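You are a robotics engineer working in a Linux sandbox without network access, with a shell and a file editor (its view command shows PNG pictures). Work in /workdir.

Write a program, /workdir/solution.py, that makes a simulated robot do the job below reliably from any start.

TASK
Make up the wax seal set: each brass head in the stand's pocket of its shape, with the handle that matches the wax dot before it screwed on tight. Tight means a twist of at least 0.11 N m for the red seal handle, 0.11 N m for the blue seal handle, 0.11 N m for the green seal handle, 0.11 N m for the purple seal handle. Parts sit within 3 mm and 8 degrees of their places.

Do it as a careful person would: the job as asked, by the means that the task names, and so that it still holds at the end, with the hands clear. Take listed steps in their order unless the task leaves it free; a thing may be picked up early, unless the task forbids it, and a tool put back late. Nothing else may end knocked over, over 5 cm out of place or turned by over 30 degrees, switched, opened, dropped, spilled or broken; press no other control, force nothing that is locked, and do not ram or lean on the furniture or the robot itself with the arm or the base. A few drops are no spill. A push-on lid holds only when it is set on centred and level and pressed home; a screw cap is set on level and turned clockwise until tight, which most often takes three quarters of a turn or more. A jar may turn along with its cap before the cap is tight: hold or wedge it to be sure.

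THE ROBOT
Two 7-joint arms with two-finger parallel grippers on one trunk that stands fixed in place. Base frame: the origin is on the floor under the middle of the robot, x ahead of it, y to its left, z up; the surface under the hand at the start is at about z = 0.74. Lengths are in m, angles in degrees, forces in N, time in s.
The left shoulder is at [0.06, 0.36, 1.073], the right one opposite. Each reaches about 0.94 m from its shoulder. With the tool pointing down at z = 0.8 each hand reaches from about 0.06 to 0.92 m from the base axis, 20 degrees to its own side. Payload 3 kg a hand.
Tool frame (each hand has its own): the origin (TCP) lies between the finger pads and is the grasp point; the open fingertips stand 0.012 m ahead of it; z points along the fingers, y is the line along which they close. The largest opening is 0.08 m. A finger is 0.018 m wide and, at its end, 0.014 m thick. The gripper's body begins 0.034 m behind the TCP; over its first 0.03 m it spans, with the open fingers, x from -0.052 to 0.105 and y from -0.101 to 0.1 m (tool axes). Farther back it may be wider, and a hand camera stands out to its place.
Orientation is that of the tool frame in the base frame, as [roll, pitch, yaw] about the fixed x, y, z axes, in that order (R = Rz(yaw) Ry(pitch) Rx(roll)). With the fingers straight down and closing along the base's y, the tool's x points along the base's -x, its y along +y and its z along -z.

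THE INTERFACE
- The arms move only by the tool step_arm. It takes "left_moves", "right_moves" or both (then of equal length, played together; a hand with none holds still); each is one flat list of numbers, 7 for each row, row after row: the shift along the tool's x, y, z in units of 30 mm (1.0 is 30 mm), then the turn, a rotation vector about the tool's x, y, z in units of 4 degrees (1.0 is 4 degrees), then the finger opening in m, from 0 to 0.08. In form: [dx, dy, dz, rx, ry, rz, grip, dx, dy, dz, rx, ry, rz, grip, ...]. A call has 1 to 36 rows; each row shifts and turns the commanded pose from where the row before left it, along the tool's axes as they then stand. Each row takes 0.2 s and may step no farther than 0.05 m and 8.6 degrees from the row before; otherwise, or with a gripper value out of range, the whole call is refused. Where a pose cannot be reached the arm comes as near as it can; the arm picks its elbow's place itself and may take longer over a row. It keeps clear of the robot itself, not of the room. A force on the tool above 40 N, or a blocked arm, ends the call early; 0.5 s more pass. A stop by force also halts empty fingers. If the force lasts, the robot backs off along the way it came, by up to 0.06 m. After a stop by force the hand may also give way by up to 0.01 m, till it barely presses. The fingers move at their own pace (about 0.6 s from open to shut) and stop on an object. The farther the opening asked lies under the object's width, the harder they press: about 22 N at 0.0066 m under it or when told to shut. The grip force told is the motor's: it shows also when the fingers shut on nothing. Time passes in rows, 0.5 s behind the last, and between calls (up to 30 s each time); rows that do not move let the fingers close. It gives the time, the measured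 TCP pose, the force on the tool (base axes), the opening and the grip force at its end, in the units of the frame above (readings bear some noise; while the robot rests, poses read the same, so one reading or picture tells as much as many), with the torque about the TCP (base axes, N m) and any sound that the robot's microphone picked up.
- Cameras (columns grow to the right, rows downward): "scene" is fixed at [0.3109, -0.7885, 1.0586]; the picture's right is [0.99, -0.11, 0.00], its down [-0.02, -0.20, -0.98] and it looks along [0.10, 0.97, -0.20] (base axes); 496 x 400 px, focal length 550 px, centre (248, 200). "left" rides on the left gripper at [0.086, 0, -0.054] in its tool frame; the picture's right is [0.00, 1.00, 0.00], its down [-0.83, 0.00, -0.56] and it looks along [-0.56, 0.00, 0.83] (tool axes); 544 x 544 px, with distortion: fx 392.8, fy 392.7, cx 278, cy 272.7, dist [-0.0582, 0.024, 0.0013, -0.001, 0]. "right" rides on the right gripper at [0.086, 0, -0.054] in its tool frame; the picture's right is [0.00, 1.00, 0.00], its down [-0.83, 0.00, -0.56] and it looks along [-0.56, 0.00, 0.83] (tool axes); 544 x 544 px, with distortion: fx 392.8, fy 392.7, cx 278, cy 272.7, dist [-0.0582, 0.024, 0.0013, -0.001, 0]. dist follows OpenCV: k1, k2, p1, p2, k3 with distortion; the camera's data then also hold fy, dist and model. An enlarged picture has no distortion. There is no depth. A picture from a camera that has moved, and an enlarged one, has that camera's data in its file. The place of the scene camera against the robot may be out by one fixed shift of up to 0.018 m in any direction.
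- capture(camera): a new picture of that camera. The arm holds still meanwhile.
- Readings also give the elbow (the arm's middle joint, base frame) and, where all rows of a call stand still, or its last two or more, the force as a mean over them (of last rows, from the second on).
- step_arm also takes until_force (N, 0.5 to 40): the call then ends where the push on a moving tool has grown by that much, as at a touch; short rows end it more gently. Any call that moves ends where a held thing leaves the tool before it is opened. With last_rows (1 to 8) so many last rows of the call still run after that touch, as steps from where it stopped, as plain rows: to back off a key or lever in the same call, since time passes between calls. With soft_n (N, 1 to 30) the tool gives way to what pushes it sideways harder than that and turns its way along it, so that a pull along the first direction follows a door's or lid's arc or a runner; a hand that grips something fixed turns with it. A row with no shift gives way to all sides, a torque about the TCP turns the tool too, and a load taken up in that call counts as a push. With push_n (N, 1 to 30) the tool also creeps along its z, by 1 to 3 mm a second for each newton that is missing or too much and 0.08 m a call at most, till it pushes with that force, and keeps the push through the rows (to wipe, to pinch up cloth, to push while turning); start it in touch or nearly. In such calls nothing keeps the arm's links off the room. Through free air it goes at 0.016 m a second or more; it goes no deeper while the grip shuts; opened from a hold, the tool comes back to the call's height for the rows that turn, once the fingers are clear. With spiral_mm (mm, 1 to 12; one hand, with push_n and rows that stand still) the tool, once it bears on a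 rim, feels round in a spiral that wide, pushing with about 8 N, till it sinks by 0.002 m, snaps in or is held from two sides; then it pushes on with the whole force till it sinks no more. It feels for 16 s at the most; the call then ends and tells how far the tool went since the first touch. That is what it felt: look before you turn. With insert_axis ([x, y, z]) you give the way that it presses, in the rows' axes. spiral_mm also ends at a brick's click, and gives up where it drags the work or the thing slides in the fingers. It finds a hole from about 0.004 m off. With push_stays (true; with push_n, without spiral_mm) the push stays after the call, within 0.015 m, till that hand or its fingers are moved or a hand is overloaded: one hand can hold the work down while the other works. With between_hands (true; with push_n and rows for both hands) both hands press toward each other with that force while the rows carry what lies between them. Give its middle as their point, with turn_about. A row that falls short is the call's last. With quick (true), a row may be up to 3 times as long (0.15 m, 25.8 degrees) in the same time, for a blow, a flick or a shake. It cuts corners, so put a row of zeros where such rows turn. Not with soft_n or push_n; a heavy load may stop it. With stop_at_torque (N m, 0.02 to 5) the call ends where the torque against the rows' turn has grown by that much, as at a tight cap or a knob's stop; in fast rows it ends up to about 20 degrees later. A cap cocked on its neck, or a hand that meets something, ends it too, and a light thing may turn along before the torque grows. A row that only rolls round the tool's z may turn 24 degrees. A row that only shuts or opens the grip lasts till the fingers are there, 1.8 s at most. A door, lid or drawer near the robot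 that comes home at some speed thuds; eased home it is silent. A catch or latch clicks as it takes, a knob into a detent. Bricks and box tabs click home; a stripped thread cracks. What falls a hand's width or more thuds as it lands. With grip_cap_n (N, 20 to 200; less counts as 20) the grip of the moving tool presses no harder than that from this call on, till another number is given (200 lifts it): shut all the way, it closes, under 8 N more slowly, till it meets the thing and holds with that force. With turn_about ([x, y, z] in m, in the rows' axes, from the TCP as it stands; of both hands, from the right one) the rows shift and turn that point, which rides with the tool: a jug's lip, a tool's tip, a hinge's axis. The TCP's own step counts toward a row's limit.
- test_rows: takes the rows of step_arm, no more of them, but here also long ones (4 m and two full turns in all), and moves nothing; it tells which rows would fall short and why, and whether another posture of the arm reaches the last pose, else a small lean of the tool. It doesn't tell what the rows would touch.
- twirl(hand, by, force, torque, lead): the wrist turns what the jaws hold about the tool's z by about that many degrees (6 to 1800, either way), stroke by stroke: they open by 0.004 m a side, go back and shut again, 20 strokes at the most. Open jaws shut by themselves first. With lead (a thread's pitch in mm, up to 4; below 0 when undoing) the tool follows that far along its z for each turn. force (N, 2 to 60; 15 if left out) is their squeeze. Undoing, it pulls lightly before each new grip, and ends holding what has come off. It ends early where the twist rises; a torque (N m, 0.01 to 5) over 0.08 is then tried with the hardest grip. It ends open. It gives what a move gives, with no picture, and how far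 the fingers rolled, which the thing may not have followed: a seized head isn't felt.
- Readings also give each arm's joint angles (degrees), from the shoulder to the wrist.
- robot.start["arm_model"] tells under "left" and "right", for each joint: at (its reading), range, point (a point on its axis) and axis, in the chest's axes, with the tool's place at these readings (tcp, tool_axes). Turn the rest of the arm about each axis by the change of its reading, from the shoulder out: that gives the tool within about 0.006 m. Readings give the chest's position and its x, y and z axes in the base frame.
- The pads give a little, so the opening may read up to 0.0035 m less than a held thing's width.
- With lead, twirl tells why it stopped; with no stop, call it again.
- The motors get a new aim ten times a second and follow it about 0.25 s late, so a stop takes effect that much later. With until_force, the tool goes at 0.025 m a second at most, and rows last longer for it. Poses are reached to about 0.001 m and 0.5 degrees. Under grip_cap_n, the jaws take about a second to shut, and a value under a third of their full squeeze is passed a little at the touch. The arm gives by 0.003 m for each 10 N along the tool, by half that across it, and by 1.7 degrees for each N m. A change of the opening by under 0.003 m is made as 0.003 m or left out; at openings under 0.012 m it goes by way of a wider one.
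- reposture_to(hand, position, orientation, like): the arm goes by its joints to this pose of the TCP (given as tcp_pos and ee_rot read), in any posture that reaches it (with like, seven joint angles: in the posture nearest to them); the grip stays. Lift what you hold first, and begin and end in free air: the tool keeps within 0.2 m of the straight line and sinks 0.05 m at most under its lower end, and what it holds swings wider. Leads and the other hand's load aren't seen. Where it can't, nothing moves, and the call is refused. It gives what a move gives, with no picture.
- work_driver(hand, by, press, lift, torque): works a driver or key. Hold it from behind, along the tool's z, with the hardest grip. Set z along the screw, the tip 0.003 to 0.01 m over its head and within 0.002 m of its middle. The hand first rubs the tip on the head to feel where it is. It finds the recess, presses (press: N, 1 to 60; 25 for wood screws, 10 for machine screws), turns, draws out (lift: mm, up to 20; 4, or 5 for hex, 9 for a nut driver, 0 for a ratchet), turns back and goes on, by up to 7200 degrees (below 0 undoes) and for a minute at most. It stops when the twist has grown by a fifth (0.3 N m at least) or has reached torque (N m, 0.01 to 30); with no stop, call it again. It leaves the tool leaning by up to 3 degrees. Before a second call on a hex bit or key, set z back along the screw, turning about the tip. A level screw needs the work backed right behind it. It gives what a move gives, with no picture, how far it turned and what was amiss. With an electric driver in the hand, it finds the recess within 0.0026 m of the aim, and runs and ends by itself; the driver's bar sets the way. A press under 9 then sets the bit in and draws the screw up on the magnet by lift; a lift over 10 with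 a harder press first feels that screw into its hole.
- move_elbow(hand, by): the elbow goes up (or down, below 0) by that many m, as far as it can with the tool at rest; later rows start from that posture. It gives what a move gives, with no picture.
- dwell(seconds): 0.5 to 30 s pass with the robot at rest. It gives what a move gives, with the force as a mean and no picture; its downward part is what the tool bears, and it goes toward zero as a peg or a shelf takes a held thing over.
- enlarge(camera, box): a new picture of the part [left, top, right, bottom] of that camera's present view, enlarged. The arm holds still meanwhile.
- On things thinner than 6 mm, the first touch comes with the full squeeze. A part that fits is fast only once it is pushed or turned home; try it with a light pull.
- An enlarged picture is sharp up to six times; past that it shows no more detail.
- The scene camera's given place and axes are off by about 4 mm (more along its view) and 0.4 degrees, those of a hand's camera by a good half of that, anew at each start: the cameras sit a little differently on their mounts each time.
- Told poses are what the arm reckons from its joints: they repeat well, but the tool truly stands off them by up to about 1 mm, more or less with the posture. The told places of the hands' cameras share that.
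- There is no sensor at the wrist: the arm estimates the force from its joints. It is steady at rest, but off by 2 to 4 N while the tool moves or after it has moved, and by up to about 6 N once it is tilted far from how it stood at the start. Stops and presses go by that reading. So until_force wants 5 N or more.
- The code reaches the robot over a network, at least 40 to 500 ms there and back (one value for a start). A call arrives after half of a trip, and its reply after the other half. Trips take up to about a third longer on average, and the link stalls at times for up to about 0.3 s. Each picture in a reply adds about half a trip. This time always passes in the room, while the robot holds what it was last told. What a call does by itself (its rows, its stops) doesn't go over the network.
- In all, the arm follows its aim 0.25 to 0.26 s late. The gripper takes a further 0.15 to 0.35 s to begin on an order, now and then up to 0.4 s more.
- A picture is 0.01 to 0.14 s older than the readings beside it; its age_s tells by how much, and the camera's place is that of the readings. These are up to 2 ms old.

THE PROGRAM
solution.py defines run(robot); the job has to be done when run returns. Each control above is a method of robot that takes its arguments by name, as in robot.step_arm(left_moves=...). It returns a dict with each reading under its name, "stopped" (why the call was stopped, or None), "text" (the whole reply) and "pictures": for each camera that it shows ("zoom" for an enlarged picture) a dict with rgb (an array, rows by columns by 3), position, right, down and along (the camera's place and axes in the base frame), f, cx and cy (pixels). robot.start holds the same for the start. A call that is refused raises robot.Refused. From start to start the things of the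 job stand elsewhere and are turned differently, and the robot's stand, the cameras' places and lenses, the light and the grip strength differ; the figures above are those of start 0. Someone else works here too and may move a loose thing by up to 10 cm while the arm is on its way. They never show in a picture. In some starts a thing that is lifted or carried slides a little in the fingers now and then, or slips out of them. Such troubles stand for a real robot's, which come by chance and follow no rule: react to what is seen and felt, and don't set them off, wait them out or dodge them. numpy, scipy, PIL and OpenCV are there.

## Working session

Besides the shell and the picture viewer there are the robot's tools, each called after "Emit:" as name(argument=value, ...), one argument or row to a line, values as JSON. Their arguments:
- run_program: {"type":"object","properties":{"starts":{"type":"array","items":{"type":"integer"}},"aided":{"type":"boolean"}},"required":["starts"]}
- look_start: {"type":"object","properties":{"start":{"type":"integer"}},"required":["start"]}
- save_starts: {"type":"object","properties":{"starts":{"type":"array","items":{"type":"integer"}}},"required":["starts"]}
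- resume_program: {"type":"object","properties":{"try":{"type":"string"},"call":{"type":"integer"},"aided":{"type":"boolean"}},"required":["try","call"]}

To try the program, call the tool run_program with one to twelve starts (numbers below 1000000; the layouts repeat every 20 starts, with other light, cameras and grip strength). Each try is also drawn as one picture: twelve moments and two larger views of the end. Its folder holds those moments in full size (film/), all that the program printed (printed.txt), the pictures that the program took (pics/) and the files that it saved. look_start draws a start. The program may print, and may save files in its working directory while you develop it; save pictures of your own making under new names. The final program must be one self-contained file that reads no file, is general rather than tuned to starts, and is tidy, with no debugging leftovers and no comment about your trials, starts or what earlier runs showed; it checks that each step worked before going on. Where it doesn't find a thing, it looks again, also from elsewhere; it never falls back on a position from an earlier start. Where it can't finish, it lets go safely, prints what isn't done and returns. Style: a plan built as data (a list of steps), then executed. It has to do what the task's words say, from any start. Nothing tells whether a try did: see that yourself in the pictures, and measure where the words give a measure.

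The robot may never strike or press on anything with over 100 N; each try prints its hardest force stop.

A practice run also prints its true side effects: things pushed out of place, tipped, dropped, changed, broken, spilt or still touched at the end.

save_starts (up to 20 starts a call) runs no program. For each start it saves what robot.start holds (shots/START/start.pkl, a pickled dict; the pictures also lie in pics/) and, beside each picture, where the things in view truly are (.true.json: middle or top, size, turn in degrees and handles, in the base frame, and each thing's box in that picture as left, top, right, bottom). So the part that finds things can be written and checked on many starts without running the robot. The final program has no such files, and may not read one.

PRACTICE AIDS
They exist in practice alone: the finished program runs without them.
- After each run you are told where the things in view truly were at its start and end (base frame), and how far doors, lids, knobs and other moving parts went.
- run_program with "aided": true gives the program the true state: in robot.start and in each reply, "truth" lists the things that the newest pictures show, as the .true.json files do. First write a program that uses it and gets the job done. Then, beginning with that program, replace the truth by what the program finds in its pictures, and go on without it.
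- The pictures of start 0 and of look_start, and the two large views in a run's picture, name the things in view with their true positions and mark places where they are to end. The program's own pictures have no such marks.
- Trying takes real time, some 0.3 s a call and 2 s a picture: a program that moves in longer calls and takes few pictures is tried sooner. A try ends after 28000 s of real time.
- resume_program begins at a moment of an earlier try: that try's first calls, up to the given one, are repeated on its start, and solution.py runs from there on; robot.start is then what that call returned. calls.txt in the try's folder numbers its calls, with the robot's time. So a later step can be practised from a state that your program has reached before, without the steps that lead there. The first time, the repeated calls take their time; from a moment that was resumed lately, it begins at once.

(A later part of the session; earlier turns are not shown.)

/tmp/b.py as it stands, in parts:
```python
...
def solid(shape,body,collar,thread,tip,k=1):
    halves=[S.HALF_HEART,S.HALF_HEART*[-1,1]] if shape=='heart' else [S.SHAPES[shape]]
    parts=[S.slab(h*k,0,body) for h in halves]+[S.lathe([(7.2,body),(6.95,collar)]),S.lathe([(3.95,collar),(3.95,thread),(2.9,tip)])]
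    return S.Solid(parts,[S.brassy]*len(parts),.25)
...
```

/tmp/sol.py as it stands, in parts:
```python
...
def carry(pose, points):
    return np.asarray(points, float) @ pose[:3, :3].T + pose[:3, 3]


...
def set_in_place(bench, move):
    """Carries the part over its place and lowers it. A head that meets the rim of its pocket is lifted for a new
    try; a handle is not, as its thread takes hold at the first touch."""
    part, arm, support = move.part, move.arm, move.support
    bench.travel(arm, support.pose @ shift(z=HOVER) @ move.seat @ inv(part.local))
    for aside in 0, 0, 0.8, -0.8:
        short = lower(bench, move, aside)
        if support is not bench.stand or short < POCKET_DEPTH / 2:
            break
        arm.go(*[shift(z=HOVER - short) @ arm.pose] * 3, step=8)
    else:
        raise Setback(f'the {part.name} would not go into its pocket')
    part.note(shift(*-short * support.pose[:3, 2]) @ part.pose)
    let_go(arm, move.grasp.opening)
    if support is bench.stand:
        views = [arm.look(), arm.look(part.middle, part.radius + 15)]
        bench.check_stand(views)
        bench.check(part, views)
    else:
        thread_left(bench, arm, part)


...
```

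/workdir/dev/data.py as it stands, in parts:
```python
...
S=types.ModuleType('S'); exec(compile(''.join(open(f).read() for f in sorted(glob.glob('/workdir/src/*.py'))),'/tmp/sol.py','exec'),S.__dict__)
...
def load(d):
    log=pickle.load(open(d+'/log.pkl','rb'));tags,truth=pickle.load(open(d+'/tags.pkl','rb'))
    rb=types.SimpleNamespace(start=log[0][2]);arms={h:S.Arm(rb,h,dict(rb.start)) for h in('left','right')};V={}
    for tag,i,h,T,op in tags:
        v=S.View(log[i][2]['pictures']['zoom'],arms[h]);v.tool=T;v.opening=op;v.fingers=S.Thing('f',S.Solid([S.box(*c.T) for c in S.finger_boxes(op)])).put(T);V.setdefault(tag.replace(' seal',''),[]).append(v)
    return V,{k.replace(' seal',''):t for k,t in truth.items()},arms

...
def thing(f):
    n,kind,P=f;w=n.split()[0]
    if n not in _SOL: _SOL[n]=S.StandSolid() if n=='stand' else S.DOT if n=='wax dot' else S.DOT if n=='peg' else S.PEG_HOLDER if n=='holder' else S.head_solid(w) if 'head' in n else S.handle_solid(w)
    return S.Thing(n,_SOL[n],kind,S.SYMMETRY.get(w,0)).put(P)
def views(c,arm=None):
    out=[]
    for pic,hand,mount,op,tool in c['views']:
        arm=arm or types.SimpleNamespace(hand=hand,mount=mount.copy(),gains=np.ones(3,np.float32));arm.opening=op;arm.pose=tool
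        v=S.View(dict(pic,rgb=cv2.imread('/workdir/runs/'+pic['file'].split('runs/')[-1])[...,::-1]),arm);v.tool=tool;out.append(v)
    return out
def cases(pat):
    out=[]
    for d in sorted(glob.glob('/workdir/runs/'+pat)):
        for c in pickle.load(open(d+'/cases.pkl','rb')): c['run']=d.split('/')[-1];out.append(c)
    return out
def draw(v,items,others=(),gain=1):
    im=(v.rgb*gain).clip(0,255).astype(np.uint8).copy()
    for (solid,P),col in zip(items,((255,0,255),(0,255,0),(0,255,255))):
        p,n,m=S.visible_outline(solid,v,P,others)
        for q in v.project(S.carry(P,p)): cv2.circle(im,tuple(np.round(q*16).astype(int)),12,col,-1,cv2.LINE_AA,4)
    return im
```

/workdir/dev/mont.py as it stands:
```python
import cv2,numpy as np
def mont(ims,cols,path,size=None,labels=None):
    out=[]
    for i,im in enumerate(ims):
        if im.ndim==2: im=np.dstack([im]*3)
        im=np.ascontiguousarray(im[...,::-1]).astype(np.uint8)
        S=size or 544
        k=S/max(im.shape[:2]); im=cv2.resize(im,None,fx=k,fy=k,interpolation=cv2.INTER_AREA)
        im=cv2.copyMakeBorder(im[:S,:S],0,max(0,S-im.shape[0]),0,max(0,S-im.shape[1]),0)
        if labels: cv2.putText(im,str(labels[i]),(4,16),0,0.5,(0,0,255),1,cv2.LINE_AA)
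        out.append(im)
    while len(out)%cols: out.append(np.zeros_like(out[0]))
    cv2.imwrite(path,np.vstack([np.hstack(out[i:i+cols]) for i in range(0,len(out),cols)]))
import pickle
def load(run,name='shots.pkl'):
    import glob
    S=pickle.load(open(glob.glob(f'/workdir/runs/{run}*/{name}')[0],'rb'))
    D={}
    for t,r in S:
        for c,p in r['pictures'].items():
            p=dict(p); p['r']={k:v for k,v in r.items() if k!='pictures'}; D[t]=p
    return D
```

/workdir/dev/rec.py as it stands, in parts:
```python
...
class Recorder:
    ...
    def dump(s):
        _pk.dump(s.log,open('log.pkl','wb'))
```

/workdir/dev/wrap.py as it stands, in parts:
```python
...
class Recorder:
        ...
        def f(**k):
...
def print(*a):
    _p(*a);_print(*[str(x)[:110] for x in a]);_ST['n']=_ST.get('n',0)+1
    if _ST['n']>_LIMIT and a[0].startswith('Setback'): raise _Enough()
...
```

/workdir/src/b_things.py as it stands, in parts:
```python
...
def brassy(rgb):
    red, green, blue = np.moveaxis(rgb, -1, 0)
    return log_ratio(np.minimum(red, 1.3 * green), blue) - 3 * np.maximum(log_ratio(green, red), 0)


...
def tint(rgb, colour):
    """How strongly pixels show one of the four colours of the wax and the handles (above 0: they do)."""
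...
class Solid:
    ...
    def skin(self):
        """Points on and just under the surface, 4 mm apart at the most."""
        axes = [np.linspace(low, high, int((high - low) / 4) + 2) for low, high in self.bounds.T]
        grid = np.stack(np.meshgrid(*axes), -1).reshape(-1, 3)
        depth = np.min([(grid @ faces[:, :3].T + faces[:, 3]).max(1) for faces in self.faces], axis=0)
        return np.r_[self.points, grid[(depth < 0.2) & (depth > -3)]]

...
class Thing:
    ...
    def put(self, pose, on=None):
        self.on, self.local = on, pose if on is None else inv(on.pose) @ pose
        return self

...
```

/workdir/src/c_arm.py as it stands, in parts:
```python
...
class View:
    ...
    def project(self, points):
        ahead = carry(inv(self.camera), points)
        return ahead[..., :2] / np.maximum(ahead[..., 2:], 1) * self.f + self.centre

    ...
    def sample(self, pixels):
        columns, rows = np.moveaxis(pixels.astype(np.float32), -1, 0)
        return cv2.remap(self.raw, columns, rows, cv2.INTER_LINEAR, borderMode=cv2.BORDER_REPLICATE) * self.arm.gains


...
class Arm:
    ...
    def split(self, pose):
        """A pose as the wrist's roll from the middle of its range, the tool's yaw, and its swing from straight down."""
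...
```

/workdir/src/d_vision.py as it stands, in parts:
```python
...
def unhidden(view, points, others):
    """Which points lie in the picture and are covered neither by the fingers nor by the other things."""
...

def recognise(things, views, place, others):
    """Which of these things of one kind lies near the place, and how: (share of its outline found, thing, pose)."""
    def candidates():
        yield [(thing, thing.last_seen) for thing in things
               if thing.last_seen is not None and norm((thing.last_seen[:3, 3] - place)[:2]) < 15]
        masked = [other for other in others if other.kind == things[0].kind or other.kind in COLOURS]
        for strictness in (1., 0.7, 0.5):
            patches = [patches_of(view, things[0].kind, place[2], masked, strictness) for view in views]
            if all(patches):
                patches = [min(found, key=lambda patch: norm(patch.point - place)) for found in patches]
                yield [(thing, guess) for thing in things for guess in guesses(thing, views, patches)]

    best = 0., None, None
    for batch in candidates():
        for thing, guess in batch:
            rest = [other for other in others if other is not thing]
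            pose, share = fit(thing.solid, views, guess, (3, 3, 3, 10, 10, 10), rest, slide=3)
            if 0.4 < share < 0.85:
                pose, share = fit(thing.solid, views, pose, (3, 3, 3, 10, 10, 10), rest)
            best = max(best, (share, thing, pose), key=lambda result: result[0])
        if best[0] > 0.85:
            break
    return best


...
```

```bash
cd /workdir; grep -n -B4 -A3 -E 'out of reach' runs/025_start1200/trace.txt | cut -c1-200; grep -n reposture runs/025_start1200/calls.txt | cut -c1-300; echo; grep -n -A42 INJECT runs/025_start1280/trace.txt | grep -v ease | cut -c1-200
```

```text
18-  91  224 MOVE square head left -> mat take [569. -23. 767.] roll -48 lean 30 s 636 put [590. -47. 768.] roll -26 lean 30 s 639 rest 30 g 1.5 op 31 cpu 0.7
19-  93  231   check square head 0.78 [-0.11 -0.74  0.38 -1.7   1.82 -0.82] true-err [ 0.  -1.3  0.9] yaw -26 tilt 90 
20- 100  240   ease 6 [ 0.16 -0.05 -0.02  0.07  0.48  0.3 ]
21- 102  243 INJECT unwind
22: 103  248 Setback: the left hand stopped (out of reach).
23- 114  285 inspect [782. -25. 760.] 0.90 ('square head', 'tilt 93.9 z 752.6', 'true-err [ 0.7 -0.2 -0.4] yaw 24 tilt 94')
24- 117  292 MOVE heart head left -> stand take [452. 262. 778.] roll 38 lean 0 s 413 put [495.   9. 797.] roll 42 lean 0 s 563 rest 0 g 0.0 op 28 cpu 0.1
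25- 119  296   check heart head 0.98 [ 0.24 -0.44  0.    0.    0.    0.18] true-err [ 0.4 -1.   0. ] yaw -0 tilt 0 
--
76- 385  764 inspect [470. 198. 811.] 0.19 ('hexagon head', 'tilt 36.9 z 799.9', 'true-err [-447.8 -133.7  798.9] yaw 16 tilt 90')
77- 416  830 inspect [ 520. -216.  762.] 0.00 None
78- 416  830 Setback: the hexagon head is nowhere to be seen.
79- 423  845 inspect [470. 198. 811.] 0.21 ('hexagon head', 'tilt 36.7 z 799.7', 'true-err [-448.4 -133.4  798.7] yaw 16 tilt 90')
80: 442  886 Setback: the left hand stopped (out of reach).
81- 449  899 inspect [470. 198. 811.] 0.16 ('hexagon head', 'tilt 37.2 z 797.4', 'true-err [-447.  -132.7  796.4] yaw -12 tilt 90')
82- 480  965 inspect [ 518. -215.  762.] 0.00 None
83- 480  965 Setback: the hexagon head is nowhere to be seen.
484:484 972.0 s reposture_to

101: 373  689 INJECT rider
103- 385  708   let go [ 84.9  -44.01  18.98  -0.    -0.     0.44] F [-0.7  0.4  0.5] op 27.5
104- 392  716   follow stand  0.88 [ 0.45 -0.29 -0.05 -0.46 -0.46  0.04] true-err [ 0.2 -0.9  3.2] yaw 0 tilt 0
105- 392  716   check square head 0.02 [ 0. -0.  0.  0.  0. -0.] true-err [-95.4  -0.9  19. ] yaw 0 tilt 0 home
106- 392  716 Setback: the red handle is not where it was.
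107- 398  728 inspect [506.  62. 835.] 0.43 ('red handle', 'tilt 20.2 z 778.4', 'true-err [-5.1 -1.3 -1.8] yaw 0 tilt 0')
108- 402  739 inspect [ 459. -301.  800.] 0.87 ('blue handle', 'tilt 0.3 z 760.8', 'true-err [ 0.2 -0.2 -0. ] yaw 0 tilt 0')
109- 406  748 inspect [ 523. -308.  800.] 0.88 ('green handle', 'tilt 0.2 z 760.8', 'true-err [ 0.2 -0.6  0. ] yaw 0 tilt 0')
110- 419  776 inspect [609.  65. 805.] 0.89 ('red handle', 'tilt 0.4 z 778.9', 'true-err [ 0.  -0.   1.1] yaw 0 tilt 0')
111- 421  776 MOVE red handle left -> square head take [601.  63. 841.] roll 28 lean 0 s 618 put [506.  62. 858.] roll 52 lean 0 s 536 rest 0 g 0.0 op 38 cpu 0.3
112- 423  780   check red handle 0.97 [ 0.41 -0.14 -0.53  0.34  0.02 -0.42] true-err [ 0.4 -0.2  0.6] yaw 0 tilt 0 
114- 435  794   follow red handle held 0.93 [ 0.07 -0.08 -0.36 -0.11  0.06  1.21] true-err [0.8 0.1 0.3] yaw 0 tilt 1
115- 435  794   follow stand  0.77 [ 0.51 -0.09  0.45 -0.15  0.04  0.11] true-err [ 0.6 -0.9  3.7] yaw 0 tilt 0
116- 435  794   check square head 0.44 [-0.  0.  0.  0.  0.  0.] true-err [ -0.    0.1 -39. ] yaw -20 tilt 1 home
117- 435  794 Setback: the square head is not where it was.
118- 439  801 STOP stopped in row 4 (left hand): the force on the tool changed by as much as was asked; the commanded pose now lies on the row's line, as far along as th
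119- 439  801   let go [187.27  -4.42   1.24  -0.2   -0.01  13.29] F [ 0.3  0.1 -0.5] op 26.6
120- 449  816 inspect [469. 196. 818.] 0.87 ('red handle', 'tilt 0.5 z 778.2', 'true-err [ 0.1 -0.3  0.4] yaw 0 tilt 0')
121- 453  825 inspect [506.  62. 783.] 0.96 ('square head', 'tilt 1.2 z 761.8', 'true-err [  38.8 -133.8   12.8] yaw 12 tilt 0')
122- 455  825 MOVE square head left -> stand take [507.  62. 790.] roll 52 lean 0 s 542 put [506.  62. 797.] roll 52 lean 0 s 540 rest 0 g 0.0 op 28 cpu 0.1
123- 457  829   check square head 0.67 [ 0.49  1.48  0.    0.    0.   -0.01] true-err [  39.3 -132.3   12. ] yaw 12 tilt 0 
125- 471  842 Setback: the fingers did not close on the square head.
126- 477  854 inspect [507.  64. 776.] 0.92 ('square head', 'tilt 1.5 z 761.9', 'true-err [  36.6 -133.6   12.9] yaw 13 tilt 0')
127- 479  854 MOVE square head left -> stand take [505.  62. 790.] roll 37 lean 0 s 540 put [506.  62. 797.] roll 37 lean 0 s 540 rest 0 g 0.0 op 28 cpu 0.1
128- 481  858   check square head 0.68 [ 2.35  3.01  0.    0.    0.   -0.08] true-err [  39.  -130.6   12. ] yaw 12 tilt 0 
130- 489  867 Setback: the fingers did not close on the square head.
131- 495  878 inspect [507.  65. 776.] 0.00 None
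132- 509  907 inspect [469. 184. 762.] 0.99 ('square head', 'tilt 0.4 z 749.5', 'true-err [ 0.1 -0.5  0.5] yaw 0 tilt 0')
133- 511  907 MOVE square head left -> stand take [468. 196. 840.] roll 21 lean 0 s 440 put [506.  62. 859.] roll 45 lean 0 s 536 rest 0 g 0.0 op 38 cpu 0.1
134- 513  912   check square head 0.94 [ 0.4  -0.49  0.    0.    0.    0.16] true-err [ 0.5 -1.   0. ] yaw 0 tilt 0 
136- 525  926   follow square head held 0.98 [-0.17 -0.23  0.27 -0.23 -0.22 -0.02] true-err [ 1.5 -0.4 -0.4] yaw -0 tilt 0
137- 525  926   follow stand  0.94 [-0.09  0.08  0.5  -0.13 -0.02  0.02] true-err [ 0.5 -0.8  3.8] yaw 0 tilt 0
139- 535  936   let go [-0.81  0.04  9.37 -0.23  0.18  0.09] F [-1.4 -0.7 -3.2] op 27.5
140- 541  941   follow stand  0.94 [ 0.03 -0.05  0.47 -0.16 -0.04 -0.01] true-err [ 0.6 -0.8  3.7] yaw 0 tilt 0
141- 541  941   check square head 0.95 [-0.56  0.13  0.    0.    0.    0.13] true-err [ 1.1 -1.   0. ] yaw 0 tilt 0 home
142- 544  944   follow stand  0.95 [-0.1  -0.06  0.68 -0.2  -0.   -0.02] true-err [ 0.5 -0.8  3.9] yaw 0 tilt 0
143- 544  944   check square head 0.97 [ 0.17 -0.16  0.    0.    0.   -0.09] true-err [ 1.2 -1.2  0. ] yaw 0 tilt 0 home
```

```bash
cd /workdir && grep -n -A30 INJECT runs/025_start1760/trace.txt | grep -v ease | cut -c1-200; echo; grep -n -A3 'Setback.*held' runs/025_start{1460,1980,51,1200}/trace.txt | grep -E 'inspect|MOVE'| cut -c10-220
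```

```text
93: 351  719 INJECT rider_lying
95- 363  740   let go [ 83.73 -42.95  21.84   0.07  35.4    0.06] F [ 0.9  0.7 -0.9] op 27.4
96- 370  749   follow stand  0.84 [ 0.09 -0.25 -1.08 -0.4  -0.58 -0.  ] true-err [ 0.  -0.   2.2] yaw 1 tilt 0
97- 370  749   check square head 0.70 [-0.  0.  0.  0.  0.  0.] true-err [-118.8   18.1   20. ] yaw 6 tilt 79 home
98- 370  749 Setback: the red handle is not where it was.
99- 376  763 inspect [505.  63. 836.] 0.91 ('red handle', 'tilt 80.3 z 766.8', 'true-err [-0.3 -0.8 -0.6] yaw 0 tilt 79')
100- 381  778 inspect [575.  60. 773.] 0.94 ('red handle', 'tilt 78.4 z 766.8', 'true-err [-0.6 -0.   0.6] yaw 0 tilt 79')
101- 386  792 inspect [ 459. -301.  800.] 0.88 ('blue handle', 'tilt 0.3 z 759.9', 'true-err [ 0.2  0.  -0.9] yaw 0 tilt 0')
102- 390  802 inspect [ 523. -308.  800.] 0.89 ('green handle', 'tilt 0.4 z 760.4', 'true-err [ 0.  -0.5 -0.4] yaw 0 tilt 0')
103- 394  807 MOVE red handle left -> mat take [553.  68. 779.] roll 59 lean 20 s 512 put [469. 199. 811.] roll -30 lean 58 s 475 rest 0 g 0.0 op 35 cpu 0.5
104- 396  812   check red handle 0.91 [ 0.56 -0.   -0.46 -0.27 -0.82  0.14] true-err [-0.  -0.   0.2] yaw 0 tilt 79 
106- 414  837   follow red handle held 0.94 [-0.07 -0.41 -0.03  0.   -0.06 -0.79] true-err [-0.6 -0.3 -0.1] yaw 0 tilt 1
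107- 415  840 STOP stopped in row 5 (left hand): the force on the tool changed by as much as was asked; the commanded pose now lies on the row's line, as far along as th
108- 415  840   let go [ 91.45  97.44 -99.99 -34.72  56.38 102.66] F [-1.4  0.3 -3.2] op 26.3
109- 423  855 inspect [470. 198. 817.] 0.87 ('red handle', 'tilt 0.3 z 777.9', 'true-err [-0.8  0.3  0.1] yaw 0 tilt 0')
110- 425  855 MOVE red handle left -> square head take [470. 200. 840.] roll 30 lean 0 s 442 put [505.  63. 858.] roll 52 lean 0 s 535 rest 0 g 0.0 op 38 cpu 0.3
111- 427  860   check red handle 0.93 [ 0.49 -0.09 -0.48  0.21 -0.2  -0.49] true-err [-0.3  0.2 -0.4] yaw 0 tilt 0 
113- 439  876   follow red handle held 0.90 [ 0.19  0.22 -0.93  0.13  0.17  0.36] true-err [-0.2  0.4  0.1] yaw 0 tilt 0
114- 439  876   follow stand  0.80 [-0.67  1.08 -0.21  0.1  -0.09 -1.11] true-err [-0.7  1.1  3. ] yaw -0 tilt 0
115- 439  876   check square head 0.39 [ 0. -0.  0.  0.  0. -0.] true-err [  1.    0.6 -40. ] yaw 7 tilt 0 home
116- 439  876 Setback: the square head is not where it was.
117- 443  884 STOP stopped in row 5 (left hand): the force on the tool changed by as much as was asked; the commanded pose now lies on the row's line, as far along as th
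118- 443  884   let go [-235.44 -109.91   -1.92    0.34   -0.81   42.73] F [-0.3  1.1  0.1] op 26.6
119- 454  908 inspect [592. -30. 818.] 0.85 ('red handle', 'tilt 0.6 z 777.4', 'true-err [-0.4 -0.1 -0.4] yaw 0 tilt 0')
120- 458  918 inspect [506.  64. 783.] 0.19 ('square head', 'tilt 25.9 z 764.8', 'true-err [-85.   91.4  14.3] yaw -24 tilt 0')
121- 472  951 inspect [588. -38. 762.] 0.65 ('square head', 'tilt 2.6 z 743.3', 'true-err [ 1.9 -1.5 -5.7] yaw 0 tilt 0')
122- 486  985 inspect [588. -31. 762.] 0.94 ('square head', 'tilt 2.6 z 748.8', 'true-err [-0.1 -0.5 -0.2] yaw 0 tilt 0')
123- 488  985 MOVE square head right -> stand take [591. -30. 839.] roll 15 lean 0 s 625 put [506.  63. 858.] roll 63 lean 0 s 615 rest 0 g 0.0 op 38 cpu 0.1

start1460/trace.txt-16-  88  193 inspect [633.  50. 800.] 0.99 ('square head', 'tilt 0.4 z 749.3', 'true-err [-0.3 -0.5  0.3] yaw -0 tilt 0')
start1460/trace.txt-17-  92  204 inspect [639.  96. 764.] 0.97 ('square head', 'tilt 1.5 z 749.0', 'true-err [-0.4 -0.5 -0. ] yaw -0 tilt 0')
start1460/trace.txt-18-  94  204 MOVE square head left -> stand take [639.  96. 778.] roll 16 lean 0 s 641 put [505.  63. 797.] roll 67 lean 0 s 539 rest 0 g 0.0 op 28 cpu 0.1
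start1460/trace.txt-41- 178  310 inspect [668.  46. 793.] 0.76 ('hexagon head', 'tilt 90.8 z 753.1', 'true-err [-0.7 -0.5 -0.1] yaw 1 tilt 90')
start1460/trace.txt-42- 182  321 inspect [666.  80. 753.] 0.82 ('hexagon head', 'tilt 90.0 z 752.6', 'true-err [-0.5 -0.6 -0.4] yaw -1 tilt 90')
start1460/trace.txt-43- 184  321 MOVE hexagon head left -> mat take [663.  79. 755.] roll -109 lean 0 s 674 put [466. 196. 770.] roll -32 lean 50 s 476 rest 40 g 0.5 op 37 cpu 0.4
start1460/trace.txt-62- 260  429 inspect [615. 241. 795.] 0.94 ('oval head', 'tilt 0.9 z 748.9', 'true-err [ 0.2 -0.5 -0.1] yaw -1 tilt 0')
start1460/trace.txt-63- 262  429 MOVE oval head left -> stand take [617. 243. 778.] roll -10 lean 0 s 576 put [472. -99. 797.] roll -54 lean 0 s 620 rest 0 g 0.0 op 28 cpu 0.1
start1460/trace.txt-68- 283  461 inspect [590. 177. 835.] 0.92 ('oval head', 'tilt 0.4 z 748.7', 'true-err [-0.2 -0.7 -0.3] yaw -1 tilt 0')
start1460/trace.txt-69- 287  471 inspect [606. 213. 764.] 0.98 ('oval head', 'tilt 0.4 z 748.8', 'true-err [-0.3 -0.6 -0.2] yaw -0 tilt 0')
start1460/trace.txt-70- 289  471 MOVE oval head left -> stand take [606. 213. 778.] roll -13 lean 0 s 571 put [472. -99. 797.] roll -54 lean 0 s 620 rest 0 g 0.0 op 28 cpu 0.1
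start1980/trace.txt-16-  84  181 inspect [683. 167. 792.] 0.86 ('square head', 'tilt 90.5 z 752.3', 'true-err [-0.2 -0.7  1.1] yaw -0 tilt 90')
start1980/trace.txt-17-  86  181 MOVE square head left -> mat take [680. 169. 760.] roll 35 lean 20 s 729 put [593. -22. 771.] roll -28 lean 30 s 629 rest 41 g 2.0 op 31 cpu 0.1
start1980/trace.txt-53- 240  400 inspect [465. 190. 834.] 0.94 ('hexagon head', 'tilt 1.1 z 749.1', 'true-err [0.3 0.1 0.1] yaw -0 tilt 0')
start1980/trace.txt-54- 242  400 MOVE hexagon head left -> stand take [465. 191. 778.] roll -18 lean 0 s 447 put [483. -45. 797.] roll 47 lean 0 s 589 rest 0 g 0.0 op 28 cpu 0.1
start51/trace.txt-39- 178  312 inspect [651. 169. 834.] 0.95 ('heart head', 'tilt 0.4 z 748.4', 'true-err [-0.5 -0.1 -0.6] yaw 0 tilt 0')
start51/trace.txt-40- 182  322 inspect [624. 140. 763.] 0.94 ('heart head', 'tilt 0.4 z 748.7', 'true-err [-0.6  0.4 -0.3] yaw 0 tilt 0')
start51/trace.txt-41- 184  322 MOVE heart head left -> stand take [623. 141. 778.] roll 0 lean 0 s 611 put [712. 231. 797.] roll 7 lean 0 s 668 rest 0 g 0.0 op 28 cpu 0.1
start51/trace.txt-60- 260  428 inspect [561.  99. 803.] 0.99 ('square head', 'tilt 1.5 z 749.3', 'true-err [-0.9  0.7  0.3] yaw 0 tilt 0')
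start51/trace.txt-61- 262  428 MOVE square head left -> stand take [560.  99. 778.] roll 8 lean 0 s 571 put [767. 241. 797.] roll -10 lean 0 s 720 rest 0 g 0.0 op 28 cpu 0.1
start1200/trace.txt-16-  83  207 inspect [590. -53. 808.] 0.85 ('square head', 'tilt 89.8 z 760.4', 'true-err [ 0.4 -0.6  0.4] yaw -15 tilt 90')
start1200/trace.txt-17-  87  218 inspect [567. -25. 760.] 0.87 ('square head', 'tilt 90.0 z 760.6', 'true-err [ 0.2 -0.6  0.6] yaw -37 tilt 90')
start1200/trace.txt-18-  91  224 MOVE square head left -> mat take [569. -23. 767.] roll -48 lean 30 s 636 put [590. -47. 768.] roll -26 lean 30 s 639 rest 30 g 1.5 op 31 cpu 0.7
start1200/trace.txt-38- 177  377 inspect [470. 198. 811.] 0.20 ('hexagon head', 'tilt 37.7 z 799.9', 'true-err [-448.5 -133.2  798.8] yaw 16 tilt 90')
start1200/trace.txt-39- 208  443 inspect [ 517. -216.  762.] 0.00 None
```

```bash
cd /workdir && python3 - <<'E'
import pickle,numpy as np
L=pickle.load(open('runs/025_start1200/log.pkl','rb'))
for i in list(range(102,111))+list(range(434,448))+list(range(480,486)):
    n,k,r=L[i]
    if n in('enlarge',): continue
    if n=='test_rows': print(i,n,r['text'][:100]);continue
    h='left' if 'left_moves' in k or k.get('hand')=='left' else 'right'
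    print(i,n,h,len(k.get(h+'_moves',[]))//7,r[h+'_tcp_pos'],r[h+'_ee_rot'],r[h+'_joint angles'],r['stopped'],[l for l in r['text'].split('\n') if not l.startswith(('left_','right_','time','chest'))])
E
```

```text
102 step_arm left 6 [0.5697, -0.0233, 0.8071] [-179.9, -27.9, 39.8] [-86.7, -59.4, 125.6, 108.2, 30.1, 34.9, -109.7] None ["left joints allow a turn about the tool's z of: [130.0, -250.0]"]
103 step_arm left 27 [0.7795, -0.0212, 0.9998] [166.8, -5.1, 108.8] [-135.9, -73.2, 121.3, 25.1, 42.5, 86.4, -49.0] None ['left hand out of reach, approached as far as the arm can: row 16 (row 16: the arm is stretched; short by 0.005 m and 2.0 degrees)', "left joints allow a turn about the tool's z of: [160.0, -170.0]"]
104 step_arm left 5 [0.777, -0.0205, 1.0196] [166.7, -4.9, 108.9] [-141.6, -67.3, 150.2, 24.2, 14.5, 85.5, -44.7] None ["left joints allow a turn about the tool's z of: [0.0, 0.0]"]
105 step_arm left 36 [0.7793, -0.0205, 0.8425] [167.0, -5.0, 108.9] [-132.4, -73.7, 140.3, 45.3, 27.3, 64.0, -47.8] None ["left joints allow a turn about the tool's z of: [160.0, -170.0]"]
106 step_arm left 16 [0.7792, -0.0196, 0.7642] [166.9, -5.0, 108.9] [-136.3, -84.4, 141.0, 35.1, 28.6, 62.2, -45.1] None ["left joints allow a turn about the tool's z of: [170.0, -160.0]"]
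107 step_arm left 1 [0.7792, -0.0196, 0.7631] [166.9, -5.0, 108.9] [-136.4, -84.6, 141.0, 34.9, 28.6, 62.2, -45.0] None ["left joints allow a turn about the tool's z of: [170.0, -160.0]"]
108 step_arm left 7 [0.77, -0.0265, 0.8113] [167.0, -5.0, 108.9] [-130.5, -75.7, 139.3, 47.4, 29.6, 61.1, -47.6] None ["left joints allow a turn about the tool's z of: [170.0, -170.0]"]
109 step_arm left 6 [0.7681, -0.0255, 1.0394] [166.9, -5.0, 109.0] [-137.0, -66.6, 136.1, 26.5, 26.9, 87.3, -46.8] None ['left hand out of reach, approached as far as the arm can: row 6 (row 6: the arm is stretched; short by 0.011 m and 0.0 degrees)', "left joints allow a turn about the tool's z of: [160.0, -160.0]"]
110 step_arm left 22 [0.5515, 0.6504, 1.0487] [-179.9, 0.0, 179.8] [-135.1, -32.1, 94.4, 113.5, 34.9, 68.0, -54.7] None ["left joints allow a turn about the tool's z of: [170.0, -190.0]"]
435 step_arm right 11 [0.669, -0.2777, 1.064] [-180.0, -26.1, -154.8] [-128.5, -48.5, 113.5, 73.2, 28.2, 105.8, -36.9] None ["right joints allow a turn about the tool's z of: [170.0, -190.0]"]
437 step_arm right 15 [0.5493, -0.6499, 1.0485] [-179.9, 0.3, 179.8] [-134.4, -29.2, 95.0, 114.6, 32.4, 66.1, -52.8] None ["right joints allow a turn about the tool's z of: [190.0, -170.0]"]
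438 step_arm left 18 [0.6677, 0.1624, 1.0639] [-179.8, -26.2, -155.1] [-129.1, -46.8, 117.8, 71.0, 49.1, 109.1, 19.7] None ["left joints allow a turn about the tool's z of: [240.0, -100.0]"]
440 step_arm left 11 [0.6695, 0.3816, 1.0652] [179.8, -25.7, -155.0] [-142.5, -46.2, 113.6, 75.1, 41.3, 109.8, -0.5] None ["left joints allow a turn about the tool's z of: [220.0, -130.0]"]
442 step_arm left 15 [0.7265, 0.6704, 0.9306] [179.9, -2.9, -153.0] [-163.7, -81.8, 91.1, 68.5, 80.6, 94.6, -25.4] None ['left hand out of reach, approached as far as the arm can: row 11 (row 11: joint 1 at its end (1 is at the shoulder); short by 0.04 m and 3.0 degrees)', "left joints allow a turn about the tool's z of: [180.0, -140.0]"]
443 step_arm left 1 [0.7263, 0.6705, 0.9309] [179.9, -2.9, -152.9] [-163.7, -81.7, 91.2, 68.6, 80.5, 94.5, -25.4] None ["left joints allow a turn about the tool's z of: [180.0, -140.0]"]
444 step_arm left 1 [0.7263, 0.6705, 0.9308] [179.9, -2.9, -152.9] [-163.7, -81.7, 91.2, 68.6, 80.5, 94.5, -25.4] None ["left joints allow a turn about the tool's z of: [180.0, -140.0]"]
445 step_arm left 3 [0.7259, 0.6688, 0.9414] [179.9, -3.0, -152.9] [-163.7, -79.8, 92.1, 68.5, 78.4, 94.4, -25.1] None ['left hand out of reach, approached as far as the arm can: row 1 (row 1: joint 1 at its end (1 is at the shoulder); short by 0.029 m and 0.0 degrees)', "left joints allow a turn about the tool's z of: [180.0, -140.0]"]
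446 step_arm left 19 [0.4591, 0.2284, 0.9398] [180.0, -0.1, 108.0] [-67.4, -79.6, 80.0, 144.2, 75.7, 87.4, -104.1] None ["left joints allow a turn about the tool's z of: [110.0, -220.0]"]
481 step_arm right 1 [0.4894, -0.2243, 0.9152] [180.0, 0.2, -162.2] [-71.2, -61.5, 87.6, 140.5, 69.4, 69.6, -46.5] None ["right joints allow a turn about the tool's z of: [170.0, -200.0]"]
482 step_arm right 1 [0.4894, -0.2243, 0.9153] [180.0, 0.2, -162.2] [-71.2, -61.5, 87.6, 140.5, 69.4, 69.6, -46.5] None ["right joints allow a turn about the tool's z of: [170.0, -200.0]"]
483 step_arm left 1 [0.5501, 0.65, 1.0502] [180.0, -0.1, 179.9] [-134.6, -45.3, 88.1, 112.3, 47.1, 75.8, -62.2] None ["left joints allow a turn about the tool's z of: [170.0, -190.0]"]
484 reposture_to left 0 [0.5502, 0.6501, 1.0499] [180.0, 0.0, 180.0] [-37.2, 4.9, 6.8, 115.7, -0.7, 59.5, -30.1] None []
485 step_arm right 17 [0.5494, -0.6497, 1.051] [-179.9, -0.2, 179.9] [-134.7, -48.8, 86.5, 112.0, 49.9, 78.2, -63.6] None ["right joints allow a turn about the tool's z of: [190.0, -170.0]"]
```

```bash
cd /workdir && (for d in runs/021_start4[0-5] runs/025_start{1280,1200,11}; do OMP_NUM_THREADS=1 python3 dev/replay.py $d; done > /tmp/r1.txt 2>&1 &  for d in runs/021_start{46,47,48,49,50} runs/025_start{1760,1300,1460,1320}; do OMP_NUM_THREADS=1 python3 dev/replay.py $d; done > /tmp/r2.txt 2>&1; wait); cat /tmp/r1.txt /tmp/r2.txt | tr '\n' ';'
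```

```text
runs/021_start40 90 165;runs/021_start41 82 148;runs/021_start42 82 144;runs/021_start43 82 143;runs/021_start44 84 152;runs/021_start45 84 150;runs/025_start1280 113 205;runs/025_start1200 106 182;runs/025_start11 89 160;runs/021_start46 84 150;runs/021_start47 82 149;runs/021_start48 89 165;runs/021_start49 82 149;runs/021_start50 85 150;runs/025_start1760 109 194;runs/025_start1300 99 181;runs/025_start1460 98 184;runs/025_start1320 92 168;
```

```bash
cd /workdir && python3 - <<'E'
import pickle,numpy as np,glob
np.set_printoptions(precision=2,suppress=True,linewidth=200)
J={'left':[],'right':[]};E={'left':[],'right':[]}
for d in sorted(glob.glob('runs/02[015]*')):
    if '1200' in d: continue
    L=pickle.load(open(d+'/log.pkl','rb'))
    for n,k,r in L:
        if n in('step_arm',) and not isinstance(r,str):
            for h in J: J[h].append(r[h+'_joint angles']);E[h].append(r[h+'_elbow'])
for h in J:
    print(h,np.array(L[0][2]['arm_model'][h]['range']).T,np.percentile(J[h],[0,1,99,100],axis=0),np.percentile(E[h],[0,100],axis=0),sep='\n')
E
cd dev; cat > tcol.py <<'E'
from data import *
def shown(t,views,others):
    vals=[]
    for v in views:
        pts=S.carry(t.pose,t.solid.skin[t.solid.skin[:,2]>(15 if t.kind!='brass' else -1)]);pts=(pts-t.middle)*0.85+t.middle
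        ok=S.unhidden(v,pts,others)
        if ok.any():
            c=v.sample(v.project(pts[ok])[None])[0];vals.append(S.brassy(c) if t.kind=='brass' else S.tint(c,t.kind))
    vals=np.concatenate(vals) if vals else np.zeros(1)
    return np.median(vals),len(vals)/len(pts)/len(views)
R=[]
for pat in sys.argv[2:]:
  for c in cases(pat):
    if c['fn']=='recognise':
        if c['out'][0]<0.6: continue
        n=c['out'][1];t=thing((n,'brass' if 'head' in n else n.split()[0],c['out'][2]));sh=c['out'][0]
    elif c['fn'] in('check','thread_left'):
        if c['out'][1]<0.55: continue
        t=thing(c['thing']).put(c['out'][0]);sh=c['out'][1]
    else: continue
    o=[thing(f) for f in c['others'] if f[0]!=t.name];R.append((t.kind=='brass',*shown(t,views(c),o),sh,c['run'][4:],c['call'],c['fn'],t.name))
pickle.dump(R,open('/tmp/col%s.pkl'%sys.argv[1],'wb'))
E
export OMP_NUM_THREADS=1; python3 tcol.py a '021_start4*' '018*' '019*' & python3 tcol.py b '025_start1[23][08]0' '025_start1[47]60' 025_start1320 025_start11 '020*'; wait; python3 - <<'E'
import pickle,numpy as np
R=pickle.load(open('/tmp/cola.pkl','rb'))+pickle.load(open('/tmp/colb.pkl','rb'))
for b in(True,False):
    r=sorted(x[1:] for x in R if x[0]==b);print(len(r),np.percentile([x[0] for x in r],[1,5,50]))
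    for x in r[:12]: print('  %.2f vis %.2f sh %.2f'%x[:3],*x[3:])
E
```

```text
left
[[-164.  -99. -164.    6. -164.  -33. -209.]
 [ 164.   99.  164.  174.  164.  179.  119.]]
[[-151.    -81.7   -38.6    57.6  -149.9   -27.6  -208.8 ]
 [-144.2   -70.7   -22.2    70.3   -64.2    13.9  -176.6 ]
 [  28.4    63.4   145.2   153.6    81.6    92.2    60.81]
 [  49.     77.1   148.4   170.8    97.9   118.     88.8 ]]
[[-0.07  0.04  1.08]
 [ 0.39  0.6   1.4 ]]
right
[[-164.  -99. -164.    6. -164.  -33. -209.]
 [ 164.   99.  164.  174.  164.  179.  119.]]
[[-146.7  -57.3  -96.1   45.6 -141.3    0.9 -198.4]
 [-145.1  -48.9  -32.7   73.9  -63.1   20.3 -132.3]
 [  38.9   59.3  143.4  155.5   61.9   92.3   59.8]
 [  94.    90.6  147.4  166.6   88.6  113.4  119. ]]
[[-0.08 -0.58  1.08]
 [ 0.37 -0.04  1.4 ]]
1194 [0.74872279 0.95358023 1.095716  ]
  -0.06 vis 0.39 sh 0.70 start1760 370 check square head
  0.14 vis 0.61 sh 0.90 start1300 363 recognise square head
  0.15 vis 0.52 sh 0.85 start35 401 recognise hexagon head
  0.16 vis 0.76 sh 0.92 start1300 343 check square head
  0.23 vis 0.45 sh 0.68 start1280 481 check square head
  0.23 vis 0.61 sh 0.92 start1280 477 recognise square head
  0.24 vis 0.61 sh 0.96 start1280 453 recognise square head
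  0.29 vis 0.45 sh 0.73 start1300 367 check square head
  0.43 vis 0.45 sh 0.67 start1280 457 check square head
  0.45 vis 0.83 sh 0.65 start31 387 recognise square head
  0.64 vis 0.76 sh 0.89 start37 259 check oval head
  0.74 vis 0.76 sh 0.96 start14 257 check square head
845 [0.20481571 0.30345579 0.52243614]
  0.03 vis 1.00 sh 0.87 start11 312 check purple handle
  0.12 vis 1.00 sh 0.87 start11 337 thread_left purple handle
  0.13 vis 1.00 sh 0.87 start11 340 thread_left purple handle
  0.13 vis 1.00 sh 0.90 start11 361 thread_left purple handle
  0.14 vis 1.00 sh 0.98 start31 481 check purple handle
  0.17 vis 1.00 sh 0.95 start11 44 recognise purple handle
  0.18 vis 1.00 sh 0.95 start14 191 check purple handle
  0.18 vis 1.00 sh 0.96 start49 260 check purple handle
  0.20 vis 1.00 sh 0.92 start25 45 recognise purple handle
  0.21 vis 1.00 sh 0.90 start25 45 recognise purple handle
  0.21 vis 1.00 sh 0.96 start6 255 check purple handle
  0.21 vis 1.00 sh 0.90 start44 44 recognise purple handle
```

```bash
cd /workdir/dev; export OMP_NUM_THREADS=1; python3 - <<'E'
from data import *
R=pickle.load(open('/tmp/cola.pkl','rb'))+pickle.load(open('/tmp/colb.pkl','rb'))
r=sorted(x[1:] for x in R if x[0])[:24];want={(x[3],x[4],x[5],x[6]):x[0] for x in r};out=[]
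for pat in ['021_start4*','018*','019*','025_start1[23][08]0','025_start1[47]60','025_start1320','025_start11','020*']:
  for c in cases(pat):
    if c['fn'] not in('recognise','check'): continue
    n=c['out'][1] if c['fn']=='recognise' else c['thing'][0];k=(c['run'][4:],c['call'],c['fn'],n)
    if k not in want: continue
    t=thing((n,'brass',c['out'][2] if c['fn']=='recognise' else c['out'][0]));o=[thing(f) for f in c['others'] if f[0]!=t.name];V=views(c)
    pts=(S.carry(t.pose,t.solid.skin)-t.middle)*.85+t.middle
    col=np.vstack([v.sample(v.project(pts)[None])[0][S.unhidden(v,pts,o)] for v in V])
    out.append((want[k],k,np.percentile(S.brassy(col),[50,65,80]),draw(V[-1],[(t.solid,t.pose)],o)))
out.sort(key=lambda x:x[0])
for x in out: print(*x[1],x[2])
mont([x[3] for x in out],6,'/workdir/v/a.png',250,['%.2f'%x[0] for x in out])
E
```

```text
start1760 370 check square head [-0.06 -0.04  0.1 ]
start1300 363 recognise square head [0.14 0.14 0.27]
start35 401 recognise hexagon head [0.15 0.16 0.18]
start1300 343 check square head [0.16 0.16 0.18]
start1280 481 check square head [0.23 0.42 0.44]
start1280 477 recognise square head [0.23 0.24 0.41]
start1280 453 recognise square head [0.24 0.24 0.43]
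start1300 367 check square head [0.29 0.31 0.32]
start1280 457 check square head [0.43 0.44 0.45]
start31 387 recognise square head [0.45 0.47 0.48]
start37 259 check oval head [0.64 0.8  1.05]
start14 257 check square head [0.74 0.79 0.89]
start14 313 check heart head [0.75 0.8  0.94]
start14 381 check hexagon head [0.75 0.8  0.92]
start14 427 check hexagon head [0.77 0.87 1.16]
start31 493 check oval head [0.78 0.93 1.21]
start16 269 check oval head [0.83 0.93 1.02]
start14 400 check hexagon head [0.84 1.08 1.29]
start16 210 check square head [0.85 0.91 1.03]
start1760 54 recognise square head [0.86 0.9  0.92]
start14 365 check heart head [0.87 0.96 1.13]
start25 427 check square head [0.87 1.31 1.49]
start16 395 check heart head [0.88 0.95 1.05]
start1760 558 check heart head [0.89 0.96 1.05]
```

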